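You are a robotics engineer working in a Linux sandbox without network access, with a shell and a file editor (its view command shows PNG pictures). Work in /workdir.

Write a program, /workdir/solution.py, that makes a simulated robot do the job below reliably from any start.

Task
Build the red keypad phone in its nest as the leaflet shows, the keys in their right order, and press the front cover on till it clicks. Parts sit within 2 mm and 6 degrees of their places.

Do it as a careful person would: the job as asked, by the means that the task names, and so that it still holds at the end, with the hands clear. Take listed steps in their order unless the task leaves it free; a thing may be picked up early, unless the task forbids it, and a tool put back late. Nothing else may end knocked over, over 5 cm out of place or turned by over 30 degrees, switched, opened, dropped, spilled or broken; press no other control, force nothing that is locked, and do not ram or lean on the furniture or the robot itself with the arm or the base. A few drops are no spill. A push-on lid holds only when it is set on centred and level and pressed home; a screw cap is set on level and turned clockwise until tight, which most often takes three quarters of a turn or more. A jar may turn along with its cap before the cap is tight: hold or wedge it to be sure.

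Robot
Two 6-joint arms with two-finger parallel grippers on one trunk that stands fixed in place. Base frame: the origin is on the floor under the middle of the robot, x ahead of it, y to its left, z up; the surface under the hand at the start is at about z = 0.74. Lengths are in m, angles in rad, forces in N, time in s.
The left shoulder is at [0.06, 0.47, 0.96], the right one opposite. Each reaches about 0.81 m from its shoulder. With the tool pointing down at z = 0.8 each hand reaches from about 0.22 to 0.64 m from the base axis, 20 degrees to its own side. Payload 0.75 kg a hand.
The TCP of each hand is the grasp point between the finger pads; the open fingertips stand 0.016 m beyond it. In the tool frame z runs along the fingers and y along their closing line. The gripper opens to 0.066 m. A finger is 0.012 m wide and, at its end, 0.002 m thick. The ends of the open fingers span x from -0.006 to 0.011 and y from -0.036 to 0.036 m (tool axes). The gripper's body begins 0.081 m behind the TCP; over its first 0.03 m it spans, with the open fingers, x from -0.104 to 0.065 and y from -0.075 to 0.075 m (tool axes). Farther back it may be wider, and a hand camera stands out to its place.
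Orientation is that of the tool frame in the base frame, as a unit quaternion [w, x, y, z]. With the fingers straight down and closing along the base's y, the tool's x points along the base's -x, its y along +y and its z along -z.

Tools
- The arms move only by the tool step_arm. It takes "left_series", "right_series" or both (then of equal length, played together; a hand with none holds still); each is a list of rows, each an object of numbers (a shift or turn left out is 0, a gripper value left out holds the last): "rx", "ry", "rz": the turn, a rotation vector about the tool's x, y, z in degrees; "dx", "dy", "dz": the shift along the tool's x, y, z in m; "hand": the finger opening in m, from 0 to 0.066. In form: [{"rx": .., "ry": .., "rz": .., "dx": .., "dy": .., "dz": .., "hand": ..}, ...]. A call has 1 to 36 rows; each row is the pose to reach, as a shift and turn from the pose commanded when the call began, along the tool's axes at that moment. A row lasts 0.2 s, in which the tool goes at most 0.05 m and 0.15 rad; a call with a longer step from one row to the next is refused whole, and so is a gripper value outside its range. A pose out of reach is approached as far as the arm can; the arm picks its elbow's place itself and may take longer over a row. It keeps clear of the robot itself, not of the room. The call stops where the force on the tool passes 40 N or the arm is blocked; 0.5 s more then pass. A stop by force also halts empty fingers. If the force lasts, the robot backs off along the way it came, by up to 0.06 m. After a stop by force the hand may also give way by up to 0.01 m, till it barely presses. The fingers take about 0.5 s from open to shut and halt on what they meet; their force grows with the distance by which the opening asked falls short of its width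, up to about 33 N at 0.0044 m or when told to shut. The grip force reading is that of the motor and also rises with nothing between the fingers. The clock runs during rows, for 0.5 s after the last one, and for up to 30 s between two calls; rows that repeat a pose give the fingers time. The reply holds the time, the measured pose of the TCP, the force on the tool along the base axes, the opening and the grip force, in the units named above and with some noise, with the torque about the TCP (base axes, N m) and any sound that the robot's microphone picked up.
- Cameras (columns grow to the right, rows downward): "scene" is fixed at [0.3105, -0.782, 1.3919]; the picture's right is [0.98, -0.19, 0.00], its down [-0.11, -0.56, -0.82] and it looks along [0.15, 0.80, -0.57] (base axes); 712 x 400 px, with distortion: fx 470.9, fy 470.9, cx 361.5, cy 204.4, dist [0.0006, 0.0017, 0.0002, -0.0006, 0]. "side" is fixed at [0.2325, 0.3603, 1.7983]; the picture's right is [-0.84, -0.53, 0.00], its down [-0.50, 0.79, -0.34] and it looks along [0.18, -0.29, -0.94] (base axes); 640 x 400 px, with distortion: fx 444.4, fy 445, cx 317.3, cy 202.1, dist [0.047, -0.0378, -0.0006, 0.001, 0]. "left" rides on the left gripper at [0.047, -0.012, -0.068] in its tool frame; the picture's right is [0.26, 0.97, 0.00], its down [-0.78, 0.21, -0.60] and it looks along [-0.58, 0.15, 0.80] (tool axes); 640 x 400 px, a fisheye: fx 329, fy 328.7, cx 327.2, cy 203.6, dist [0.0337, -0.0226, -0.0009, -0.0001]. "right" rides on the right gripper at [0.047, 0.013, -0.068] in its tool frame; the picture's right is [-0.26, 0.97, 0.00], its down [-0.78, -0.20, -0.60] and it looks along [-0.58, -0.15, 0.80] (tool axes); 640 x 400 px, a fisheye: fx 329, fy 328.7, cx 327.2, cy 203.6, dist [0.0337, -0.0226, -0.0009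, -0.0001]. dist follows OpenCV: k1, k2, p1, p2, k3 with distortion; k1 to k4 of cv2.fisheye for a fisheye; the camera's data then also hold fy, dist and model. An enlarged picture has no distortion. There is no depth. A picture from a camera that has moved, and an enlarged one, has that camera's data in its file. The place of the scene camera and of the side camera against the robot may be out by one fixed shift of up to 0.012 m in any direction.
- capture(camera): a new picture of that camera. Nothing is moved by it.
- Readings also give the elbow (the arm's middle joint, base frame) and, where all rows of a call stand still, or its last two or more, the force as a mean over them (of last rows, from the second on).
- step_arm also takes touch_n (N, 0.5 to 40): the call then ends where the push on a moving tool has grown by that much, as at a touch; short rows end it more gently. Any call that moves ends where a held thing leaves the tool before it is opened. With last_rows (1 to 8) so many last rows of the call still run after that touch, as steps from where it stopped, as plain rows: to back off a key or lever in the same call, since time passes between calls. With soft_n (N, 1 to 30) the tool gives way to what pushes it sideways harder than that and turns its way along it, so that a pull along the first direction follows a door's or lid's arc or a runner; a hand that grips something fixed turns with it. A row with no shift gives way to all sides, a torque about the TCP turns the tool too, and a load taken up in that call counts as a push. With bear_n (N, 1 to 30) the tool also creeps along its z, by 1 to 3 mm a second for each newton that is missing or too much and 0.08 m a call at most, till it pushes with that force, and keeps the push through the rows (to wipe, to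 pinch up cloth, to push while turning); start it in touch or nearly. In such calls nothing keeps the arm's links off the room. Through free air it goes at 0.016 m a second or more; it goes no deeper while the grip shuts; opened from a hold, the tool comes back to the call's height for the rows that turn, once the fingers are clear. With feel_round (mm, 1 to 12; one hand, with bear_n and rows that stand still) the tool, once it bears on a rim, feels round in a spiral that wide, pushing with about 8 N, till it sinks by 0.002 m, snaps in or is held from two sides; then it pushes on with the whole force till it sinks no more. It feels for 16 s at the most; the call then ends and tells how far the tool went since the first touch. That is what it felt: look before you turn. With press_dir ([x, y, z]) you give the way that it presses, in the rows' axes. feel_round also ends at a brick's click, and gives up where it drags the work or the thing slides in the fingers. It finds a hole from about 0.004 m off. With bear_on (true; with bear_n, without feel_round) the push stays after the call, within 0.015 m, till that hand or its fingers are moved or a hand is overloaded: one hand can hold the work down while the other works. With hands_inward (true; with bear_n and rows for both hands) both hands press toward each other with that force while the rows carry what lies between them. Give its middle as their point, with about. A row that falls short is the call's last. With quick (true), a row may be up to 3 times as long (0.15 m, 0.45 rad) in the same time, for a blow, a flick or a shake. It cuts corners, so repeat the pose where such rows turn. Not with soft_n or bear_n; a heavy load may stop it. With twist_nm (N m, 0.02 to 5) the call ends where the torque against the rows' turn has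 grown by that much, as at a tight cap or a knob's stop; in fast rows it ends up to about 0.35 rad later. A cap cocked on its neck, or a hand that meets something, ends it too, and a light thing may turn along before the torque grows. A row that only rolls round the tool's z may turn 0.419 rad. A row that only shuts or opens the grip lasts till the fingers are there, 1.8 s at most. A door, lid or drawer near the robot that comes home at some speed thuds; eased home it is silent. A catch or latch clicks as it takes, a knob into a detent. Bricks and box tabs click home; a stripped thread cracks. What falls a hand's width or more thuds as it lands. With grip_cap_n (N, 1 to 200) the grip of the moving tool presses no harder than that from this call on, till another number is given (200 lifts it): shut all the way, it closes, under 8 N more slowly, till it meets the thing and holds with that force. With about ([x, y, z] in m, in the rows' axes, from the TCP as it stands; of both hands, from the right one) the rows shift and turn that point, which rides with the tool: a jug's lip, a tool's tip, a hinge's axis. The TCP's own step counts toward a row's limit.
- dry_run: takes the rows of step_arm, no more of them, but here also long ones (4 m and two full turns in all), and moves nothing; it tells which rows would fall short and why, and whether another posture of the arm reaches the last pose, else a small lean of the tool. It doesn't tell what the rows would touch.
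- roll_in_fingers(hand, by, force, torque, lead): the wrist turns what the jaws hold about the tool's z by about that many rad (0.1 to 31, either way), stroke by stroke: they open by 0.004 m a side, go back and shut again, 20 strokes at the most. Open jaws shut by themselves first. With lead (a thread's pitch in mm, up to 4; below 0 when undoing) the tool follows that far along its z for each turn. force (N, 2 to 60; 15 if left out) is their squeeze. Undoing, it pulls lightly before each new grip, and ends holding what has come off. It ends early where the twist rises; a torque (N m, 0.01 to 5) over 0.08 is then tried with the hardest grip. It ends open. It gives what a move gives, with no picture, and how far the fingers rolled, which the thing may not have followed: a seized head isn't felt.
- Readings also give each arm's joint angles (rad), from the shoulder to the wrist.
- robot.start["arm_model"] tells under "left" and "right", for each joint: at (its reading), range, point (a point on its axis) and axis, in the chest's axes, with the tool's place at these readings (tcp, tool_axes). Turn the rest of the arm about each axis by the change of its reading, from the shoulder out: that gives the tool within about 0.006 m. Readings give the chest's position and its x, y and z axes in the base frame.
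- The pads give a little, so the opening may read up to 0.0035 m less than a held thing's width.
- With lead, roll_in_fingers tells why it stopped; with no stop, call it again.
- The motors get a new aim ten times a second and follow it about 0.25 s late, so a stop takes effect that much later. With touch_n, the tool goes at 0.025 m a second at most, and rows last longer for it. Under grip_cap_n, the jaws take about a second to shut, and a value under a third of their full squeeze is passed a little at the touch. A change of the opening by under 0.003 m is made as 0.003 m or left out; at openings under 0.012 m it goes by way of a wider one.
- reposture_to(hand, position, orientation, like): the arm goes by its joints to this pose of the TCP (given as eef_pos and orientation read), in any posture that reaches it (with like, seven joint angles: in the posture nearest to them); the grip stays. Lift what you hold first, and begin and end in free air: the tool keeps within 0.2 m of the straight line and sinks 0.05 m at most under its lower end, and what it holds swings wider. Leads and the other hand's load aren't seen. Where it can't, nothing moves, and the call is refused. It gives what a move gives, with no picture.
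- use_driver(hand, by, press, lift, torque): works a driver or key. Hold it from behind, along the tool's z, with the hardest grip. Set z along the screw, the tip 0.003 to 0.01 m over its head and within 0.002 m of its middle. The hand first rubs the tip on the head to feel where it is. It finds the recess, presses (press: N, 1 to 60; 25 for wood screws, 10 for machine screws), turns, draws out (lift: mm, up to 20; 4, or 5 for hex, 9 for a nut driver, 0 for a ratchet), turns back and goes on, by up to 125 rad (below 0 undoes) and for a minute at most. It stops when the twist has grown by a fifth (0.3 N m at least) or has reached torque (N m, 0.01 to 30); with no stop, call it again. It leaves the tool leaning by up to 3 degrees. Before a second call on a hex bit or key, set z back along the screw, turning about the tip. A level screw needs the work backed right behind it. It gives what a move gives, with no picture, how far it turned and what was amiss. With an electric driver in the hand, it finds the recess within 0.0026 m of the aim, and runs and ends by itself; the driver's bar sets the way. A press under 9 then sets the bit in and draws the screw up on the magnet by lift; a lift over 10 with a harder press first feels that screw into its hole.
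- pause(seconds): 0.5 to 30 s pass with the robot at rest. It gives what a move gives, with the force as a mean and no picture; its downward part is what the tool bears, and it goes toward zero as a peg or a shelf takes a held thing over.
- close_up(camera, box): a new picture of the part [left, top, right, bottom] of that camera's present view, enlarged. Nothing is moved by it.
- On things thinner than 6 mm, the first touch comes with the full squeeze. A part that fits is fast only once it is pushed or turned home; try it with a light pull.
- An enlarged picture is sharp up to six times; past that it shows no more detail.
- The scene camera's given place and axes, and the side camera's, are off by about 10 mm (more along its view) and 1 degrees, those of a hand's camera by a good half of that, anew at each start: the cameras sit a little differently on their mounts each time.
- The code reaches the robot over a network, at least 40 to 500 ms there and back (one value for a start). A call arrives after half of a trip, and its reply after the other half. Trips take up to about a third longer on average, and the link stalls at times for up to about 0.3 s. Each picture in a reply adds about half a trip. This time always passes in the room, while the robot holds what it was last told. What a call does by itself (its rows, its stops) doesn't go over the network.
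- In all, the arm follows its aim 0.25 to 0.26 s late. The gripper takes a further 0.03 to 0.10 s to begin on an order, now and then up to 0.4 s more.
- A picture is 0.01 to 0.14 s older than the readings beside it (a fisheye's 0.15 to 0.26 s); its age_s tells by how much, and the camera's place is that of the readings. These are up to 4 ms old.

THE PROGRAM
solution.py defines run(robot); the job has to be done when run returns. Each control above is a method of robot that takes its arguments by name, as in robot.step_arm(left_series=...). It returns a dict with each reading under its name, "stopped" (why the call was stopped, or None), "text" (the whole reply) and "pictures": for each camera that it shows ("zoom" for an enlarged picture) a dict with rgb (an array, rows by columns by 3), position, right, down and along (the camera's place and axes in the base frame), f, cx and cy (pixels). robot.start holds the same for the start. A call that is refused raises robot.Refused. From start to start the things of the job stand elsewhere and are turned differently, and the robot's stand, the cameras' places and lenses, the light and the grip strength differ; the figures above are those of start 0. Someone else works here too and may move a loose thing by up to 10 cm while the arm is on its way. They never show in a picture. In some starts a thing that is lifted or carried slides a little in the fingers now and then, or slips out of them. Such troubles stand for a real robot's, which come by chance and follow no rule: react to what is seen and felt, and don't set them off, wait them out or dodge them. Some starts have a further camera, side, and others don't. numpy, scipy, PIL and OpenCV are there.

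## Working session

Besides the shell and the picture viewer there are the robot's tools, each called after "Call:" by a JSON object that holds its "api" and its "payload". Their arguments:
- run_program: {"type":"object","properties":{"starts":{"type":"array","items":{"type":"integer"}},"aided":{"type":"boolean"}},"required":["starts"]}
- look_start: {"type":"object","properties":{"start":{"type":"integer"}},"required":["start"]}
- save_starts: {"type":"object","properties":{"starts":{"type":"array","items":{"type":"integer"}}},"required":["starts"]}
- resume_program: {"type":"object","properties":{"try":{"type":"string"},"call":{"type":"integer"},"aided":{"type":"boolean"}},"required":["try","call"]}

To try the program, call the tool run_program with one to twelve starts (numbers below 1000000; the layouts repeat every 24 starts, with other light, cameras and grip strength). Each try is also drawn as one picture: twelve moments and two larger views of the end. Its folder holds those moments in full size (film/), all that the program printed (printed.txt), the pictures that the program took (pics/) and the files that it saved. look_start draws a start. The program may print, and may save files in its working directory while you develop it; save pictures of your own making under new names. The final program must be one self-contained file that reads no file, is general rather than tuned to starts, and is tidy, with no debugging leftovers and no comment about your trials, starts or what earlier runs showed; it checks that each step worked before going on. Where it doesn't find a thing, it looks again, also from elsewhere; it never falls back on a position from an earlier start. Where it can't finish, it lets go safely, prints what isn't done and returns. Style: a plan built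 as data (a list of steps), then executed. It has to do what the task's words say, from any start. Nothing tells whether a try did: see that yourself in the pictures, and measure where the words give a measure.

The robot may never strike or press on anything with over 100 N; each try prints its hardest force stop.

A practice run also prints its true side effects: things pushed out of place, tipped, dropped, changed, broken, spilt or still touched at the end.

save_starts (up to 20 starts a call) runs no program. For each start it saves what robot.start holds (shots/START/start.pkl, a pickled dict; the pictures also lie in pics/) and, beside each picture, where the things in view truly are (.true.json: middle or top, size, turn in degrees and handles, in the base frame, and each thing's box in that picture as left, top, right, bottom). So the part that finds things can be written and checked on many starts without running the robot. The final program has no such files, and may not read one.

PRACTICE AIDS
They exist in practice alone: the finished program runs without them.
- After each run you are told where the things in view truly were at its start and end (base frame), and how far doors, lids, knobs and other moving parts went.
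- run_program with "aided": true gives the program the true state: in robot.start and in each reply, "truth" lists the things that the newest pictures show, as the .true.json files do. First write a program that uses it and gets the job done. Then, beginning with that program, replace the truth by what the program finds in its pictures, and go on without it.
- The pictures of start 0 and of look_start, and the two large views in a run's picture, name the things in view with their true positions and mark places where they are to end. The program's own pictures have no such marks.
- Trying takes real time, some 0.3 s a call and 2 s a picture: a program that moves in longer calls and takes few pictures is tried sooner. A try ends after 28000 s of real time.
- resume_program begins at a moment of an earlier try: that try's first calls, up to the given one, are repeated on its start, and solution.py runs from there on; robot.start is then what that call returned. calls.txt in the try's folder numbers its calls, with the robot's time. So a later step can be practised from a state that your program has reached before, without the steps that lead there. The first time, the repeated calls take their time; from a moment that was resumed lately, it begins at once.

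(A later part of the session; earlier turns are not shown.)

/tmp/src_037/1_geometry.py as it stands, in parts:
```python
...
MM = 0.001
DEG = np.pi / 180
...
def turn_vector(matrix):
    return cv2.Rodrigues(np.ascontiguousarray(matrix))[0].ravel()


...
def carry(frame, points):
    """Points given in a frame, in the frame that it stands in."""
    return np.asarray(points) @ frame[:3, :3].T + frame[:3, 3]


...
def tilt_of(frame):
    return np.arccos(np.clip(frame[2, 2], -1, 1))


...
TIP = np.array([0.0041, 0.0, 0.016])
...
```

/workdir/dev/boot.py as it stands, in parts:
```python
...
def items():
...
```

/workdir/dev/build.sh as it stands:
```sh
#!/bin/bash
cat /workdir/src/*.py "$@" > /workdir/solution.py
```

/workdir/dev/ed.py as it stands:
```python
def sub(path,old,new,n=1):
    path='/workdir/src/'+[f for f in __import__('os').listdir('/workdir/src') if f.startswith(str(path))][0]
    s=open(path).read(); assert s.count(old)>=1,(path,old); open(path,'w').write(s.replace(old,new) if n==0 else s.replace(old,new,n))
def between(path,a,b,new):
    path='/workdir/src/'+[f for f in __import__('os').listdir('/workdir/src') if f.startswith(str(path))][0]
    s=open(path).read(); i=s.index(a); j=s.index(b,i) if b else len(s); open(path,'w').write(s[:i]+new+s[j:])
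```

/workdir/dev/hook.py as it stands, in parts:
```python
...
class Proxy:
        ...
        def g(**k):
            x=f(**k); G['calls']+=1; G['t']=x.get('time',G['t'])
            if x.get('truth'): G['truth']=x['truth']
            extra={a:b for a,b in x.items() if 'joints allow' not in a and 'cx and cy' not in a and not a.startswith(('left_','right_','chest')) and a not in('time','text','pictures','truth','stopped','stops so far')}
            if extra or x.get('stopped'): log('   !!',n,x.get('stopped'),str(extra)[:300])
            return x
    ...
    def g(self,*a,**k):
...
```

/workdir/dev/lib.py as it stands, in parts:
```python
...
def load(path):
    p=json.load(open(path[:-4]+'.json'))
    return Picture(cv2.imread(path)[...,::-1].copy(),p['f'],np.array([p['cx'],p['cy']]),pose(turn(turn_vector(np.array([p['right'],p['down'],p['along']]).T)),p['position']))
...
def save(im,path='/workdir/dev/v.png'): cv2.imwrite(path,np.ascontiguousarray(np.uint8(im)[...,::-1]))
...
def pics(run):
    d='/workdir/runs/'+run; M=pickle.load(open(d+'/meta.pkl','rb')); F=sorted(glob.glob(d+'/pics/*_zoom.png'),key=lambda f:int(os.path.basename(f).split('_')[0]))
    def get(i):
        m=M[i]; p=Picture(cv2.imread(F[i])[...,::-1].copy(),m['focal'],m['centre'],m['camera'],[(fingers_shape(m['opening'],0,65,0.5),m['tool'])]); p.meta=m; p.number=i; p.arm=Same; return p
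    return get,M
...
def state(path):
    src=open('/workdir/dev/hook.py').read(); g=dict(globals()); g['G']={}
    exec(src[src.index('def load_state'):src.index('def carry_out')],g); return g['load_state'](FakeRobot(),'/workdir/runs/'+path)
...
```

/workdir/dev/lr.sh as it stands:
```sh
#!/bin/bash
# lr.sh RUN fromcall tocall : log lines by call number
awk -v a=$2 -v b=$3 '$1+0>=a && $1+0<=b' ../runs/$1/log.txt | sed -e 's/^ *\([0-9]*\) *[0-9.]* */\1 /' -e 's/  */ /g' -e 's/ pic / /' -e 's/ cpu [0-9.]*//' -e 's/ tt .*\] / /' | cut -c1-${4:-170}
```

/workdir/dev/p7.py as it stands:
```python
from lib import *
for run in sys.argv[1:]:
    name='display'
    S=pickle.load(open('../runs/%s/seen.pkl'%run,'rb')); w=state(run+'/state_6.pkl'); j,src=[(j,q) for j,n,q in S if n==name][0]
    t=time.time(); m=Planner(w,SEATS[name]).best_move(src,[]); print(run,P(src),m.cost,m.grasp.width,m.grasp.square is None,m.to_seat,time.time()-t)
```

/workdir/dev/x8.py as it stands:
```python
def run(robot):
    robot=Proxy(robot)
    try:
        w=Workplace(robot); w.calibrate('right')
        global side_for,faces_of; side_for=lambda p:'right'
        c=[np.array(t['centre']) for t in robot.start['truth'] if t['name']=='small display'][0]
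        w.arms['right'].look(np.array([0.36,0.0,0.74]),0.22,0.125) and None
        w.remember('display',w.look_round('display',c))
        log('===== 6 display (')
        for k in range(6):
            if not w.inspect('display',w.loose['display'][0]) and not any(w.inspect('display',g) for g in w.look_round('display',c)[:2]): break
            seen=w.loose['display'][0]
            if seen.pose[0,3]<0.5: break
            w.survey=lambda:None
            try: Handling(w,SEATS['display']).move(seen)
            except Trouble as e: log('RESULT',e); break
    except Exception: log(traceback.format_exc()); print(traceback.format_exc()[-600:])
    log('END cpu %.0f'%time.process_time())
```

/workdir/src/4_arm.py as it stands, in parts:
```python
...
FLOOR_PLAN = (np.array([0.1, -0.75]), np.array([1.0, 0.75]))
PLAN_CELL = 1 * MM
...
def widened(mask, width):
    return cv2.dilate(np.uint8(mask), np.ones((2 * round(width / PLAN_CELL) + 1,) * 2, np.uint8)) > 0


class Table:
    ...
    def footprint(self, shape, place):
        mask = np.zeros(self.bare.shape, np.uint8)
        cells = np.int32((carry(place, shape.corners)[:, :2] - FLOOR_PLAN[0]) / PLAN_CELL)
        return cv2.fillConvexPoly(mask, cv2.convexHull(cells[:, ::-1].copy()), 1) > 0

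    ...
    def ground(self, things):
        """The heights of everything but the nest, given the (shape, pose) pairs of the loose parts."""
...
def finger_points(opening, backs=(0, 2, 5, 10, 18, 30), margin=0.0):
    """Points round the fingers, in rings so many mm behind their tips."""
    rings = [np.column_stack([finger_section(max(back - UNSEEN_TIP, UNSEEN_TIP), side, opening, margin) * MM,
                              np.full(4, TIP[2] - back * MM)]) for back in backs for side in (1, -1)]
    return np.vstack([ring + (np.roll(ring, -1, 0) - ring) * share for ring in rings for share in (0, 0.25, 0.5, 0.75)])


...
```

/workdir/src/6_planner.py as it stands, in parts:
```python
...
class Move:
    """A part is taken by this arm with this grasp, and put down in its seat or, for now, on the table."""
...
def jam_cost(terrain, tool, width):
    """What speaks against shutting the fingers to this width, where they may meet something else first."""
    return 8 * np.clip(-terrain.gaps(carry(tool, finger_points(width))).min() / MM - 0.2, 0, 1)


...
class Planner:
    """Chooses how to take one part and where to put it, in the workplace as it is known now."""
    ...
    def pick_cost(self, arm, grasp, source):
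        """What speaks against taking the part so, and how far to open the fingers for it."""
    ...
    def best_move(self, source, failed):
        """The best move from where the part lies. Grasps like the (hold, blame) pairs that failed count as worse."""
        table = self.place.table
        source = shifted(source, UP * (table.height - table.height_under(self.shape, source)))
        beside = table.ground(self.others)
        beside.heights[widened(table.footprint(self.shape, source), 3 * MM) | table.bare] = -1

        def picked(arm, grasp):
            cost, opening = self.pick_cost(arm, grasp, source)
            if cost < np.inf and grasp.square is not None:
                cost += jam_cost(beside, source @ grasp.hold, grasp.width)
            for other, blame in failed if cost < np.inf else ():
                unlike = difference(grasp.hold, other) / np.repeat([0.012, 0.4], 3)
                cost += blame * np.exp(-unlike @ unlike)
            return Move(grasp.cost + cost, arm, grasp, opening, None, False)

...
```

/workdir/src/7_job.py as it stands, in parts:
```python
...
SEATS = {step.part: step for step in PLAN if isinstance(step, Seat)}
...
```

```bash
cd /workdir/dev; export OMP_NUM_THREADS=1 OPENBLAS_NUM_THREADS=1; cat > p6.py <<'E'
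from lib import *
run='037_start33'; name='display'
S=pickle.load(open('../runs/%s/seen.pkl'%run,'rb')); w=state(run+'/state_6.pkl'); j,src=[(j,q) for j,n,q in S if n==name][0]
get,M=pics(run)
pl=Planner(w,SEATS[name]); m=pl.best_move(src,[]); g=m.grasp; o=m.opening
sq=g.square; print(np.round(np.degrees(turn_vector(g.hold[:3,:3]@sq[:3,:3].T))),g.cost,m.cost,pl.pick_cost(m.arm,g,src))
t=w.table; beside=t.ground(pl.others); beside.heights[widened(t.footprint(pl.shape,src),3*MM)|t.bare]=-1
print(jam_cost(beside,src@g.hold,g.width))
H=t.ground(pl.others).heights; c=((src[:2,3]-FLOOR_PLAN[0])/PLAN_CELL).astype(int); r=50
im=np.uint8(np.clip(H[c[0]-r:c[0]+r,c[1]-r:c[1]+r]/0.011,0,1)*160); im=cv2.cvtColor(cv2.resize(im,None,fx=6,fy=6,interpolation=0),cv2.COLOR_GRAY2RGB)
def px(p): q=((p[...,:2]-FLOOR_PLAN[0])/PLAN_CELL-c+r)*6; return q[...,::-1].astype(int)
for q in px(carry(src,pl.shape.corners)): cv2.circle(im,tuple(map(int,q)),4,(0,0,255),-1)
for op,col in ((o,(255,0,0)),(g.width,(0,255,0))):
    pts=carry(src@g.hold,finger_points(op,(0,2,5,10,18)))
    for q,z in zip(px(pts),pts[:,2]): cv2.circle(im,tuple(map(int,q)),2,col if z<t.height+0.011 else (255,255,0),-1)
save(im[::-1,::-1])
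E
python p6.py
```

```text
[ 0.  0. 24.] 7.968645507481706 35.281651150198954 (np.float64(8.15858718740705), np.float64(0.064))
0.0
```

View /workdir/dev/v.png

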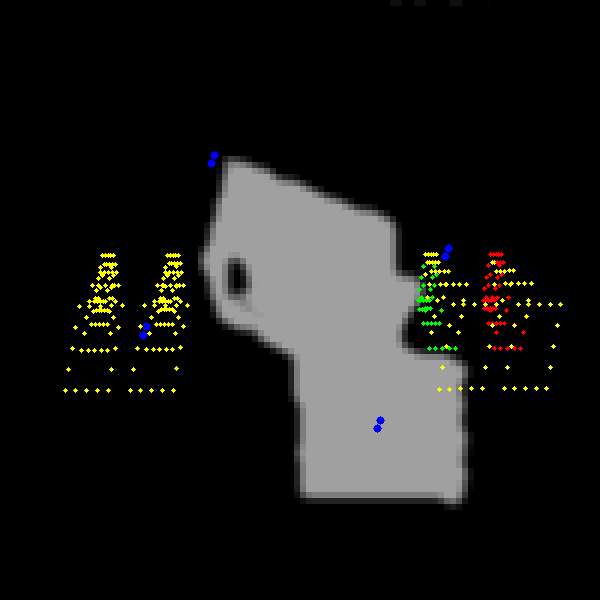

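```bash
cd /workdir/dev; export OMP_NUM_THREADS=1 OPENBLAS_NUM_THREADS=1; cat > e1.py <<'E'
from ed import *
sub('6_', """ | table.bare] = -1
""", """ | table.bare] = -1
        beside.heights = cv2.dilate(beside.heights, np.ones((5, 5), np.uint8))
""")
E
python e1.py; python p7.py 037_start33 033_start17 037_start24; ./build.sh hook.py x8.py
```

```text
037_start33 [656.7 -77.1 750.2|y-111.8 t24.9] 35.816842536037996 0.042 False False 2.1945202350616455
033_start17 [643.3 -34.5 753.0|y-95.6 t0.3] 28.5410213770566 0.053237024344425184 True False 2.371596574783325
037_start24 [636.6 -34.3 752.9|y-75.5 t0.1] 19.75663201800098 0.042 True False 2.252511739730835
```

```bash
cd /workdir/dev; export OMP_NUM_THREADS=1 OPENBLAS_NUM_THREADS=1; cat > p8.py <<'E'
from lib import *
run='037_start33'; name='display'
S=pickle.load(open('../runs/%s/seen.pkl'%run,'rb')); w=state(run+'/state_6.pkl'); j,src=[(j,q) for j,n,q in S if n==name][0]
pl=Planner(w,SEATS[name]); keep=[]
_v=pl.via_table
def v(picks,best):
    out={}
    for p in picks:
        g=p.grasp; sq=g.hold if g.square is None else g.square; key=(round(g.width*1e3),str(np.round(np.degrees(turn_vector(g.hold[:3,:3]@sq[:3,:3].T)))))
        if key not in out or p.cost<out[key].cost: out[key]=p
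    for k,p in sorted(out.items(),key=lambda x:x[1].cost)[:6]:
        m=_v([p],Move(np.inf,None,None,0,None,False)); g=p.grasp
        print(k,'c%.1f g%.1f total %.1f'%(p.cost,g.cost,m.cost),'depth %.1f'%(g.depth*1e3),carry(g.hold,TIP)*1e3,'tilt %.0f'%(180-tilt_of(src@g.hold)/DEG))
    print(); return _v(picks,best)
pl.via_table=v
m=pl.best_move(src,[])
E
python p8.py
```

```text
(42, '[ 0.  0. 24.]') c16.8 g8.5 total 35.8 depth 3.0 [-0.54  1.21  5.1 ] tilt 45
(53, '[0. 0. 0.]') c18.3 g11.2 total 38.0 depth 3.5 [-1.34  1.65  4.36] tilt 43
(53, '[ 5. -6. -0.]') c20.4 g13.9 total 40.7 depth 3.5 [-1.18  1.69  0.71] tilt 43
(53, '[ 5. -6.  0.]') c21.9 g13.8 total 39.7 depth 3.5 [-1.44  2.09  0.34] tilt 35
(31, '[ 24.  -3. -16.]') c22.4 g13.0 total 41.9 depth 3.5 [-1.14  2.38 -2.68] tilt 43
(51, '[ 10. -12.  -0.]') c25.4 g18.2 total 45.2 depth 3.5 [-0.29  2.41 -2.75] tilt 43
```

Call:
{"api": "run_program", "payload": {"starts": [249,273,297,321,345,369], "aided": true}}

```text
start 249: the program ran to its end; ended at 377 s after 205 calls; force stops 0; side effects: none; picture: runs/039_start249/film.png
truly, at the start (base frame, m): red back shell middle [0.328, 0.03, 0.746], turned 7.0 degrees; white battery middle [0.502, 0.157, 0.743], turned -89.0 degrees; ringer speaker middle [0.49, 0.232, 0.753], turned -90.0 degrees; vibration motor middle [0.49, 0.282, 0.753], turned -90.0 degrees; keypad board middle [0.571, 0.385, 0.747], turned -60.0 degrees; small display middle [0.658, -0.074, 0.749], turned -111.0 degrees; earpiece middle [0.49, 0.333, 0.753], turned -90.0 degrees; key frame middle [0.42, -0.07, 0.741], turned -66.0 degrees; call key row middle [0.599, -0.143, 0.743], turned -83.0 degrees; key row one to three middle [0.38, -0.174, 0.743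], turned -104.0 degrees; key row four to six middle [0.68, -0.195, 0.743], turned -97.0 degrees; key row seven to nine middle [0.634, -0.198, 0.751], turned -97.0 degrees; star key row middle [0.554, -0.157, 0.751], turned -88.0 degrees; red front cover middle [0.699, -0.296, 0.744], turned -61.0 degrees; stubby screwdriver middle [0.33, -0.807, 0.756], turned -86.0 degrees; jaw screw middle [0.42, -0.795, 0.755], turned -90.0 degrees
truly, at the end (base frame, m): red back shell middle [0.328, 0.03, 0.746], turned 7.0 degrees; white battery middle [0.502, 0.157, 0.743], turned -89.0 degrees; ringer speaker middle [0.49, 0.232, 0.753], turned -90.0 degrees; vibration motor middle [0.49, 0.282, 0.753], turned -90.0 degrees; keypad board middle [0.571, 0.385, 0.747], turned -60.0 degrees; small display middle [0.567, 0.041, 0.752], turned -133.0 degrees; earpiece middle [0.49, 0.333, 0.753], turned -90.0 degrees; key frame middle [0.42, -0.07, 0.741], turned -66.0 degrees; call key row middle [0.599, -0.143, 0.743], turned -83.0 degrees; key row one to three middle [0.38, -0.174, 0.743], turned -104.0 degrees; key row four to six middle [0.68, -0.195, 0.743], turned -97.0 degrees; key row seven to nine middle [0.634, -0.198, 0.751], turned -97.0 degrees; star key row middle [0.554, -0.157, 0.751], turned -88.0 degrees; red front cover middle [0.699, -0.296, 0.744], turned -61.0 degrees; leaflet middle [0.803, 0.097, 0.873], turned -91.0 degrees; stubby screwdriver middle [0.33, -0.807, 0.756], turned -86.0 degrees

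start 273: the program ran to its end; ended at 244 s after 128 calls; force stops 0; side effects: none; picture: runs/039_start273/film.png
truly, at the start (base frame, m): red back shell middle [0.328, 0.03, 0.746], turned 7.0 degrees; white battery middle [0.502, 0.157, 0.743], turned -89.0 degrees; ringer speaker middle [0.49, 0.232, 0.753], turned -90.0 degrees; vibration motor middle [0.49, 0.282, 0.753], turned -90.0 degrees; keypad board middle [0.572, 0.385, 0.747], turned -60.0 degrees; small display middle [0.658, -0.075, 0.749], turned -111.0 degrees; earpiece middle [0.49, 0.332, 0.753], turned -90.0 degrees; key frame middle [0.42, -0.07, 0.741], turned -66.0 degrees; call key row middle [0.599, -0.143, 0.743], turned -83.0 degrees; key row one to three middle [0.38, -0.174, 0.743], turned -104.0 degrees; key row four to six middle [0.68, -0.195, 0.743], turned -97.0 degrees; key row seven to nine middle [0.634, -0.198, 0.751], turned -97.0 degrees; star key row middle [0.554, -0.157, 0.751], turned -88.0 degrees; red front cover middle [0.699, -0.296, 0.744], turned -61.0 degrees
truly, at the end (base frame, m): red back shell middle [0.328, 0.03, 0.746], turned 7.0 degrees; white battery middle [0.502, 0.157, 0.743], turned -89.0 degrees; ringer speaker middle [0.49, 0.232, 0.753], turned -90.0 degrees; vibration motor middle [0.49, 0.282, 0.753], turned -90.0 degrees; keypad board middle [0.572, 0.385, 0.747], turned -60.0 degrees; small display middle [0.332, -0.09, 0.742], turned -149.0 degrees; earpiece middle [0.49, 0.332, 0.753], turned -90.0 degrees; key frame middle [0.42, -0.07, 0.741], turned -66.0 degrees; call key row middle [0.599, -0.143, 0.743], turned -83.0 degrees; key row one to three middle [0.38, -0.174, 0.743], turned -104.0 degrees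; key row four to six middle [0.68, -0.195, 0.743], turned -97.0 degrees; key row seven to nine middle [0.634, -0.198, 0.751], turned -97.0 degrees; star key row middle [0.554, -0.157, 0.751], turned -88.0 degrees; red front cover middle [0.699, -0.296, 0.744], turned -61.0 degrees

start 297: the program ran to its end; ended at 155 s after 81 calls; force stops 0; side effects: none; picture: runs/039_start297/film.png
truly, at the start (base frame, m): red back shell middle [0.328, 0.03, 0.746], turned 7.0 degrees; white battery middle [0.502, 0.157, 0.743], turned -89.0 degrees; ringer speaker middle [0.49, 0.232, 0.753], turned -90.0 degrees; vibration motor middle [0.49, 0.282, 0.753], turned -90.0 degrees; keypad board middle [0.571, 0.385, 0.747], turned -60.0 degrees; small display middle [0.658, -0.074, 0.749], turned -111.0 degrees; earpiece middle [0.49, 0.333, 0.753], turned -90.0 degrees; key frame middle [0.42, -0.07, 0.741], turned -66.0 degrees; call key row middle [0.599, -0.143, 0.743], turned -83.0 degrees; key row one to three middle [0.38, -0.174, 0.743], turned -104.0 degrees; key row four to six middle [0.68, -0.195, 0.743], turned -97.0 degrees; key row seven to nine middle [0.634, -0.198, 0.751], turned -97.0 degrees; star key row middle [0.554, -0.157, 0.751], turned -88.0 degrees; red front cover middle [0.699, -0.296, 0.744], turned -61.0 degrees
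truly, at the end (base frame, m): red back shell middle [0.328, 0.03, 0.746], turned 7.0 degrees; white battery middle [0.502, 0.157, 0.743], turned -89.0 degrees; ringer speaker middle [0.49, 0.232, 0.753], turned -90.0 degrees; vibration motor middle [0.49, 0.282, 0.753], turned -90.0 degrees; keypad board middle [0.571, 0.385, 0.747], turned -60.0 degrees; small display middle [0.343, -0.103, 0.742], turned -153.0 degrees; earpiece middle [0.49, 0.333, 0.753], turned -90.0 degrees; key frame middle [0.42, -0.07, 0.741], turned -66.0 degrees; call key row middle [0.599, -0.143, 0.743], turned -83.0 degrees; key row one to three middle [0.38, -0.174, 0.743], turned -104.0 degrees; key row four to six middle [0.68, -0.195, 0.743], turned -97.0 degrees; key row seven to nine middle [0.634, -0.198, 0.751], turned -97.0 degrees; star key row middle [0.554, -0.157, 0.751], turned -88.0 degrees; red front cover middle [0.699, -0.296, 0.744], turned -61.0 degrees

start 321: the program ran to its end; ended at 343 s after 190 calls; force stops 0; side effects: none; picture: runs/039_start321/film.png
truly, at the start (base frame, m): red back shell middle [0.328, 0.03, 0.746], turned 7.0 degrees; white battery middle [0.502, 0.157, 0.743], turned -89.0 degrees; ringer speaker middle [0.49, 0.232, 0.753], turned -90.0 degrees; vibration motor middle [0.49, 0.282, 0.753], turned -90.0 degrees; keypad board middle [0.572, 0.385, 0.747], turned -60.0 degrees; small display middle [0.658, -0.075, 0.749], turned -111.0 degrees; key frame middle [0.42, -0.07, 0.741], turned -66.0 degrees; call key row middle [0.599, -0.143, 0.743], turned -83.0 degrees; key row one to three middle [0.38, -0.174, 0.743], turned -104.0 degrees; key row four to six middle [0.68, -0.195, 0.743], turned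 -97.0 degrees; key row seven to nine middle [0.634, -0.198, 0.751], turned -97.0 degrees; star key row middle [0.554, -0.157, 0.751], turned -88.0 degrees; red front cover middle [0.699, -0.296, 0.744], turned -61.0 degrees; stubby screwdriver middle [0.33, -0.808, 0.756], turned -86.0 degrees; jaw screw middle [0.42, -0.795, 0.755], turned -90.0 degrees; jaw screw middle [0.42, -0.831, 0.755], turned -90.0 degrees
truly, at the end (base frame, m): red back shell middle [0.328, 0.03, 0.746], turned 7.0 degrees; white battery middle [0.502, 0.157, 0.743], turned -89.0 degrees; ringer speaker middle [0.49, 0.232, 0.753], turned -90.0 degrees; vibration motor middle [0.49, 0.282, 0.753], turned -90.0 degrees; keypad board middle [0.572, 0.385, 0.747], turned -60.0 degrees; small display middle [0.563, 0.026, 0.752], turned -90.0 degrees; key frame middle [0.42, -0.07, 0.741], turned -66.0 degrees; call key row middle [0.599, -0.143, 0.743], turned -83.0 degrees; key row one to three middle [0.38, -0.174, 0.743], turned -104.0 degrees; key row four to six middle [0.68, -0.195, 0.743], turned -97.0 degrees; key row seven to nine middle [0.634, -0.198, 0.751], turned -97.0 degrees; star key row middle [0.554, -0.157, 0.751], turned -88.0 degrees; red front cover middle [0.699, -0.296, 0.744], turned -61.0 degrees; leaflet middle [0.803, 0.097, 0.873], turned -91.0 degrees; stubby screwdriver middle [0.33, -0.808, 0.756], turned -86.0 degrees

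start 345: the program ran to its end; ended at 169 s after 105 calls; force stops 0; side effects: none; picture: runs/039_start345/film.png
truly, at the start (base frame, m): red back shell middle [0.328, 0.03, 0.746], turned 7.0 degrees; white battery middle [0.502, 0.157, 0.743], turned -89.0 degrees; ringer speaker middle [0.49, 0.232, 0.753], turned -90.0 degrees; vibration motor middle [0.49, 0.282, 0.753], turned -90.0 degrees; keypad board middle [0.571, 0.385, 0.747], turned -60.0 degrees; small display middle [0.658, -0.074, 0.749], turned -111.0 degrees; earpiece middle [0.49, 0.333, 0.753], turned -90.0 degrees; key frame middle [0.42, -0.07, 0.741], turned -66.0 degrees; call key row middle [0.599, -0.143, 0.743], turned -83.0 degrees; key row one to three middle [0.38, -0.174, 0.743], turned -104.0 degrees; key row four to six middle [0.68, -0.195, 0.743], turned -97.0 degrees; key row seven to nine middle [0.634, -0.198, 0.751], turned -97.0 degrees; star key row middle [0.554, -0.157, 0.751], turned -88.0 degrees; red front cover middle [0.699, -0.296, 0.744], turned -61.0 degrees; stubby screwdriver middle [0.33, -0.807, 0.756], turned -86.0 degrees; jaw screw middle [0.42, -0.795, 0.755], turned -90.0 degrees
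truly, at the end (base frame, m): red back shell middle [0.328, 0.03, 0.746], turned 7.0 degrees; white battery middle [0.502, 0.157, 0.743], turned -89.0 degrees; ringer speaker middle [0.49, 0.232, 0.753], turned -90.0 degrees; vibration motor middle [0.49, 0.282, 0.753], turned -90.0 degrees; keypad board middle [0.571, 0.385, 0.747], turned -60.0 degrees; small display middle [0.331, -0.089, 0.742], turned -148.0 degrees; earpiece middle [0.49, 0.333, 0.753], turned -90.0 degrees; key frame middle [0.42, -0.07, 0.741], turned -66.0 degrees; call key row middle [0.599, -0.143, 0.743], turned -83.0 degrees; key row one to three middle [0.38, -0.174, 0.743], turned -104.0 degrees; key row four to six middle [0.68, -0.195, 0.743], turned -97.0 degrees; key row seven to nine middle [0.634, -0.198, 0.751], turned -97.0 degrees; star key row middle [0.554, -0.157, 0.751], turned -88.0 degrees; red front cover middle [0.699, -0.296, 0.744], turned -61.0 degrees

start 369: the program ran to its end; ended at 323 s after 218 calls; force stops 0; side effects: none; picture: runs/039_start369/film.png
truly, at the start (base frame, m): red back shell middle [0.328, 0.03, 0.746], turned 7.0 degrees; white battery middle [0.502, 0.157, 0.743], turned -89.0 degrees; ringer speaker middle [0.49, 0.232, 0.753], turned -90.0 degrees; keypad board middle [0.572, 0.385, 0.747], turned -60.0 degrees; small display middle [0.658, -0.075, 0.749], turned -111.0 degrees; key frame middle [0.42, -0.07, 0.741], turned -66.0 degrees; call key row middle [0.599, -0.143, 0.743], turned -83.0 degrees; key row one to three middle [0.38, -0.174, 0.743], turned -104.0 degrees; key row four to six middle [0.68, -0.195, 0.743], turned -97.0 degrees; key row seven to nine middle [0.634, -0.198, 0.751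], turned -97.0 degrees; star key row middle [0.554, -0.157, 0.751], turned -88.0 degrees; red front cover middle [0.699, -0.296, 0.744], turned -61.0 degrees; stubby screwdriver middle [0.33, -0.808, 0.756], turned -86.0 degrees; jaw screw middle [0.42, -0.795, 0.755], turned -90.0 degrees; jaw screw middle [0.42, -0.831, 0.755], turned -90.0 degrees; blue holder jaw middle [0.525, -0.818, 0.748], turned 180.0 degrees
truly, at the end (base frame, m): red back shell middle [0.328, 0.03, 0.746], turned 7.0 degrees; white battery middle [0.502, 0.157, 0.743], turned -89.0 degrees; ringer speaker middle [0.49, 0.232, 0.753], turned -90.0 degrees; keypad board middle [0.572, 0.385, 0.747], turned -60.0 degrees; small display middle [0.563, 0.021, 0.752], turned -89.0 degrees; key frame middle [0.42, -0.07, 0.741], turned -66.0 degrees; call key row middle [0.599, -0.143, 0.743], turned -83.0 degrees; key row one to three middle [0.38, -0.174, 0.743], turned -104.0 degrees; key row four to six middle [0.68, -0.195, 0.743], turned -97.0 degrees; key row seven to nine middle [0.634, -0.198, 0.751], turned -97.0 degrees; star key row middle [0.554, -0.157, 0.751], turned -88.0 degrees; red front cover middle [0.699, -0.296, 0.744], turned -61.0 degrees; leaflet middle [0.803, 0.097, 0.873], turned -91.0 degrees; stubby screwdriver middle [0.33, -0.808, 0.756], turned -86.0 degrees
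```

```bash
cd /workdir/dev; for s in 249 273 297 321 345 369; do echo "== $s"; ./lr.sh 039_start$s 45 400 125 | grep -E 'plan|inspect|TROUBLE|RESULT|as held' | sed -e 's/tip\[[^]]*\]//' -e 's/ T\[.*//' | head -24; done
```

```text
== 249
56 inspect display True 16 [657.4 -78.1 748.3|y-111.7 t24.9] 0.70
56 plan r~>top c36.3 w42 o64 lean-67  tool tilt 41 [340.0 -99.1 749.5|y180.0 t30.0]
66 TROUBLE in pick Trouble the fingers have missed the display 17
75 inspect display True 19 [663.8 -67.2 746.7|y-95.1 t18.9] 0.72
75 plan r~>top c39.6 w42 o64 lean-61  tool tilt 35 [340.0 -99.1 749.5|y180.0 t30.0]
85 TROUBLE in pick Trouble the fingers have missed the display 20
94 inspect display True 22 [663.8 -66.0 741.2|y-88.7 t0.4] 0.76
94 plan r>seat c30.4 w53 o63 lean-45  tool tilt 45 [562.5 23.3 759.1|y-90.4 t0.1]
104 as held r>seat c7.7 w54 o66 lean-43  tool tilt 43 [562.5 23.3 759.1|y-90.4 t0.1] room 12.3
105 TROUBLE in put_in_seat Stopped the right arm stopped: stopped in row 11 (right hand): the held thing left the tool; the c
116 inspect display True 26 [563.2 33.3 749.7|y-133.6 t0.3] 0.66 off (-10.00 0.62 -9.45|-0.3 -0.2 -43.2) ps 0.61 0.00
116 plan l>seat c12.9 w42 o52 lean-35  tool tilt 35 [562.5 23.3 759.1|y-90.4 t0.1]
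121 TROUBLE in sight Lost the display is not where it was 27
131 inspect display True 29 [563.2 33.2 749.7|y-133.7 t0.2] 0.66 off (-9.91 0.63 -9.42|-0.3 -0.0 -43.2) ps 0.69 0.00
131 plan l>seat c12.8 w42 o52 lean-35  tool tilt 35 [562.5 23.3 759.1|y-90.4 t0.1]
162 TROUBLE in pick Trouble the fingers have missed the display 30
173 inspect display True 32 [564.7 34.0 749.7|y-134.5 t0.2] 0.67 off (-10.75 2.05 -9.39|-0.2 0.1 -44.1) ps 0.69 0.00
173 plan l>seat c9.4 w42 o49 lean40  tool tilt 40 [562.5 23.3 759.1|y-90.4 t0.1]
202 TROUBLE in pick Trouble the fingers have missed the display 33
== 273
56 inspect display True 16 [657.3 -77.8 750.6|y-111.7 t24.7] 0.68
56 plan r~>top c36.5 w42 o64 lean-67  tool tilt 40 [330.0 -89.1 751.7|y180.0 t30.0]
72 TROUBLE in measure_hold Lost the display is not in the fingers 18
82 inspect display True 20 [663.0 -80.0 748.9|y-89.6 t18.5] 0.68
82 plan r~>top c34.9 w42 o59 lean-60  tool tilt 32 [330.0 -89.1 751.7|y180.0 t30.0]
94 TROUBLE in pick Trouble the fingers have missed the display 21
103 inspect display True 23 [662.5 -62.7 744.2|y-82.0 t0.3] 0.84
103 plan r~>top c37.5 w42 o59 lean-50  tool tilt 36 [330.0 -89.5 747.6|y180.0 t15.0]
115 as held r>top c17.9 w42 o66 lean-50  tool tilt 35 [329.8 -89.6 747.6|y-150.0 t15.0] room 3.1
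128 inspect display True 27 [331.4 -92.7 742.1|y-149.2 t0.3] 0.78
== 297
56 inspect display True 16 [657.8 -77.6 752.0|y-111.6 t24.7] 0.71
56 plan r~>top c36.2 w42 o64 lean-67  tool tilt 40 [340.0 -99.1 752.9|y180.0 t30.0]
68 as held r>top c19.8 w44 o66 lean-67  tool tilt 37 [339.6 -99.2 752.9|y-150.0 t30.0] room 8.4
81 inspect display True 20 [343.2 -105.4 742.7|y-153.5 t0.4] 0.79
== 321
56 inspect display True 16 [657.5 -77.8 750.3|y-111.8 t24.8] 0.68
56 plan r~>top c36.2 w42 o64 lean-67  tool tilt 40 [340.0 -99.1 751.2|y180.0 t30.0]
72 TROUBLE in pick Trouble the fingers have missed the display 17
81 inspect display True 19 [665.2 -77.6 743.4|y-92.9 t0.4] 0.77
81 plan r>seat c26.5 w53 o63 lean-45  tool tilt 45 [562.7 23.8 760.8|y-90.5 t0.1]
93 as held r>seat c7.9 w54 o66 lean-44  tool tilt 44 [562.7 23.8 760.8|y-90.5 t0.1] room 12.5
118 inspect display True 25 [563.4 23.9 751.6|y-90.6 t0.2] 0.66 off (-0.08 0.71 -9.21|0.1 -0.1 -0.1) ps 0.67 0.00
118 plan l>seat c6.9 w42 o52 lean40  tool tilt 40 [562.7 23.8 760.8|y-90.5 t0.1]
123 TROUBLE in sight Lost the display is not where it was 26
133 inspect display True 28 [563.5 23.8 751.6|y-90.5 t0.2] 0.65 off (0.01 0.75 -9.21|0.0 -0.1 0.0) ps 0.67 0.00
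133 plan l>seat c6.9 w42 o52 lean40  tool tilt 40 [562.7 23.8 760.8|y-90.5 t0.1]
143 TROUBLE in pick Trouble the fingers have missed the display 29
154 inspect display True 31 [563.5 22.5 751.5|y-90.7 t0.3] 0.63 off (1.29 0.76 -9.24|0.2 0.1 -0.1) ps 0.65 0.00
154 plan l>seat c9.9 w42 o52 lean40  tool tilt 40 [562.7 23.8 760.8|y-90.5 t0.1]
172 TROUBLE in pick Trouble the fingers have missed the display 32
183 inspect display True 34 [563.4 22.7 751.5|y-90.7 t0.2] 0.65 off (1.08 0.71 -9.31|0.1 -0.1 -0.2) ps 0.67 0.00
183 plan l>seat c12.6 w34 o44 lean45  tool tilt 45 [562.7 23.8 760.8|y-90.5 t0.1]
188 TROUBLE in pick Lost the display has moved 35
== 345
56 inspect display True 16 [657.6 -77.5 749.8|y-111.6 t24.7] 0.70
56 plan r~>top c36.9 w42 o64 lean-67  tool tilt 40 [330.0 -89.1 750.8|y180.0 t30.0]
69 TROUBLE in measure_hold Lost the display is not in the fingers 18
79 inspect display True 20 [671.3 -81.6 742.9|y-83.2 t0.1] 0.83
79 plan r~>top c33.3 w42 o55 lean-50  tool tilt 35 [330.0 -89.5 746.7|y180.0 t15.0]
92 as held r>top c18.0 w42 o66 lean-50  tool tilt 35 [329.8 -89.6 746.7|y-150.0 t15.0] room 3.5
105 inspect display True 24 [330.9 -91.9 741.3|y-148.5 t0.3] 0.74
== 369
55 inspect display True 16 [657.4 -78.0 749.0|y-111.6 t24.9] 0.71
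55 plan r~>top c36.1 w42 o64 lean-67  tool tilt 41 [340.0 -99.1 750.3|y180.0 t30.0]
69 TROUBLE in pick Trouble the fingers have missed the display 17
79 inspect display True 19 [668.1 -76.0 742.1|y-90.1 t0.3] 0.81
79 plan r>seat c28.4 w53 o63 lean-45  tool tilt 45 [562.8 24.0 759.9|y-90.3 t0.1]
93 as held r>seat c8.0 w54 o66 lean-45  tool tilt 45 [562.8 24.0 759.9|y-90.3 t0.1] room 12.2
155 inspect display True 27 [563.2 23.4 750.6|y-90.3 t0.1] 0.66 off (0.57 0.34 -9.28|-0.1 0.1 0.0) ps 0.68 0.00
155 plan l>seat c7.2 w42 o52 lean40  tool tilt 40 [562.8 24.0 759.9|y-90.3 t0.1]
161 TROUBLE in sight Lost the display is not where it was 28
171 inspect display True 30 [563.2 23.5 750.6|y-90.3 t0.1] 0.68 off (0.53 0.37 -9.30|-0.0 -0.0 0.0) ps 0.64 0.00
171 plan l>seat c7.2 w42 o52 lean40  tool tilt 40 [562.8 24.0 759.9|y-90.3 t0.1]
179 TROUBLE in pick Trouble the fingers have missed the display 31
190 inspect display True 33 [563.4 21.4 750.5|y-90.2 t0.1] 0.66 off (2.57 0.62 -9.41|-0.1 0.1 0.1) ps 0.64 0.00
190 plan l>seat c10.4 w42 o52 lean40  tool tilt 40 [562.8 24.0 759.9|y-90.3 t0.1]
200 TROUBLE in pick Trouble the fingers have missed the display 34
211 inspect display True 36 [564.5 17.6 750.6|y-89.7 t0.1] 0.68 off (6.43 1.70 -9.30|-0.0 -0.0 0.6) ps 0.62 0.00
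211 plan l>seat c14.2 w42 o52 lean40  tool tilt 40 [562.8 24.0 759.9|y-90.3 t0.1]
216 TROUBLE in sight Lost the display is not where it was 37
```

```bash
cd /workdir/dev; cp -r ../src /tmp/src_040; ./build.sh hook.py; python -c "import ast;ast.parse(open('../solution.py').read())"
```

```text
(no output)
```

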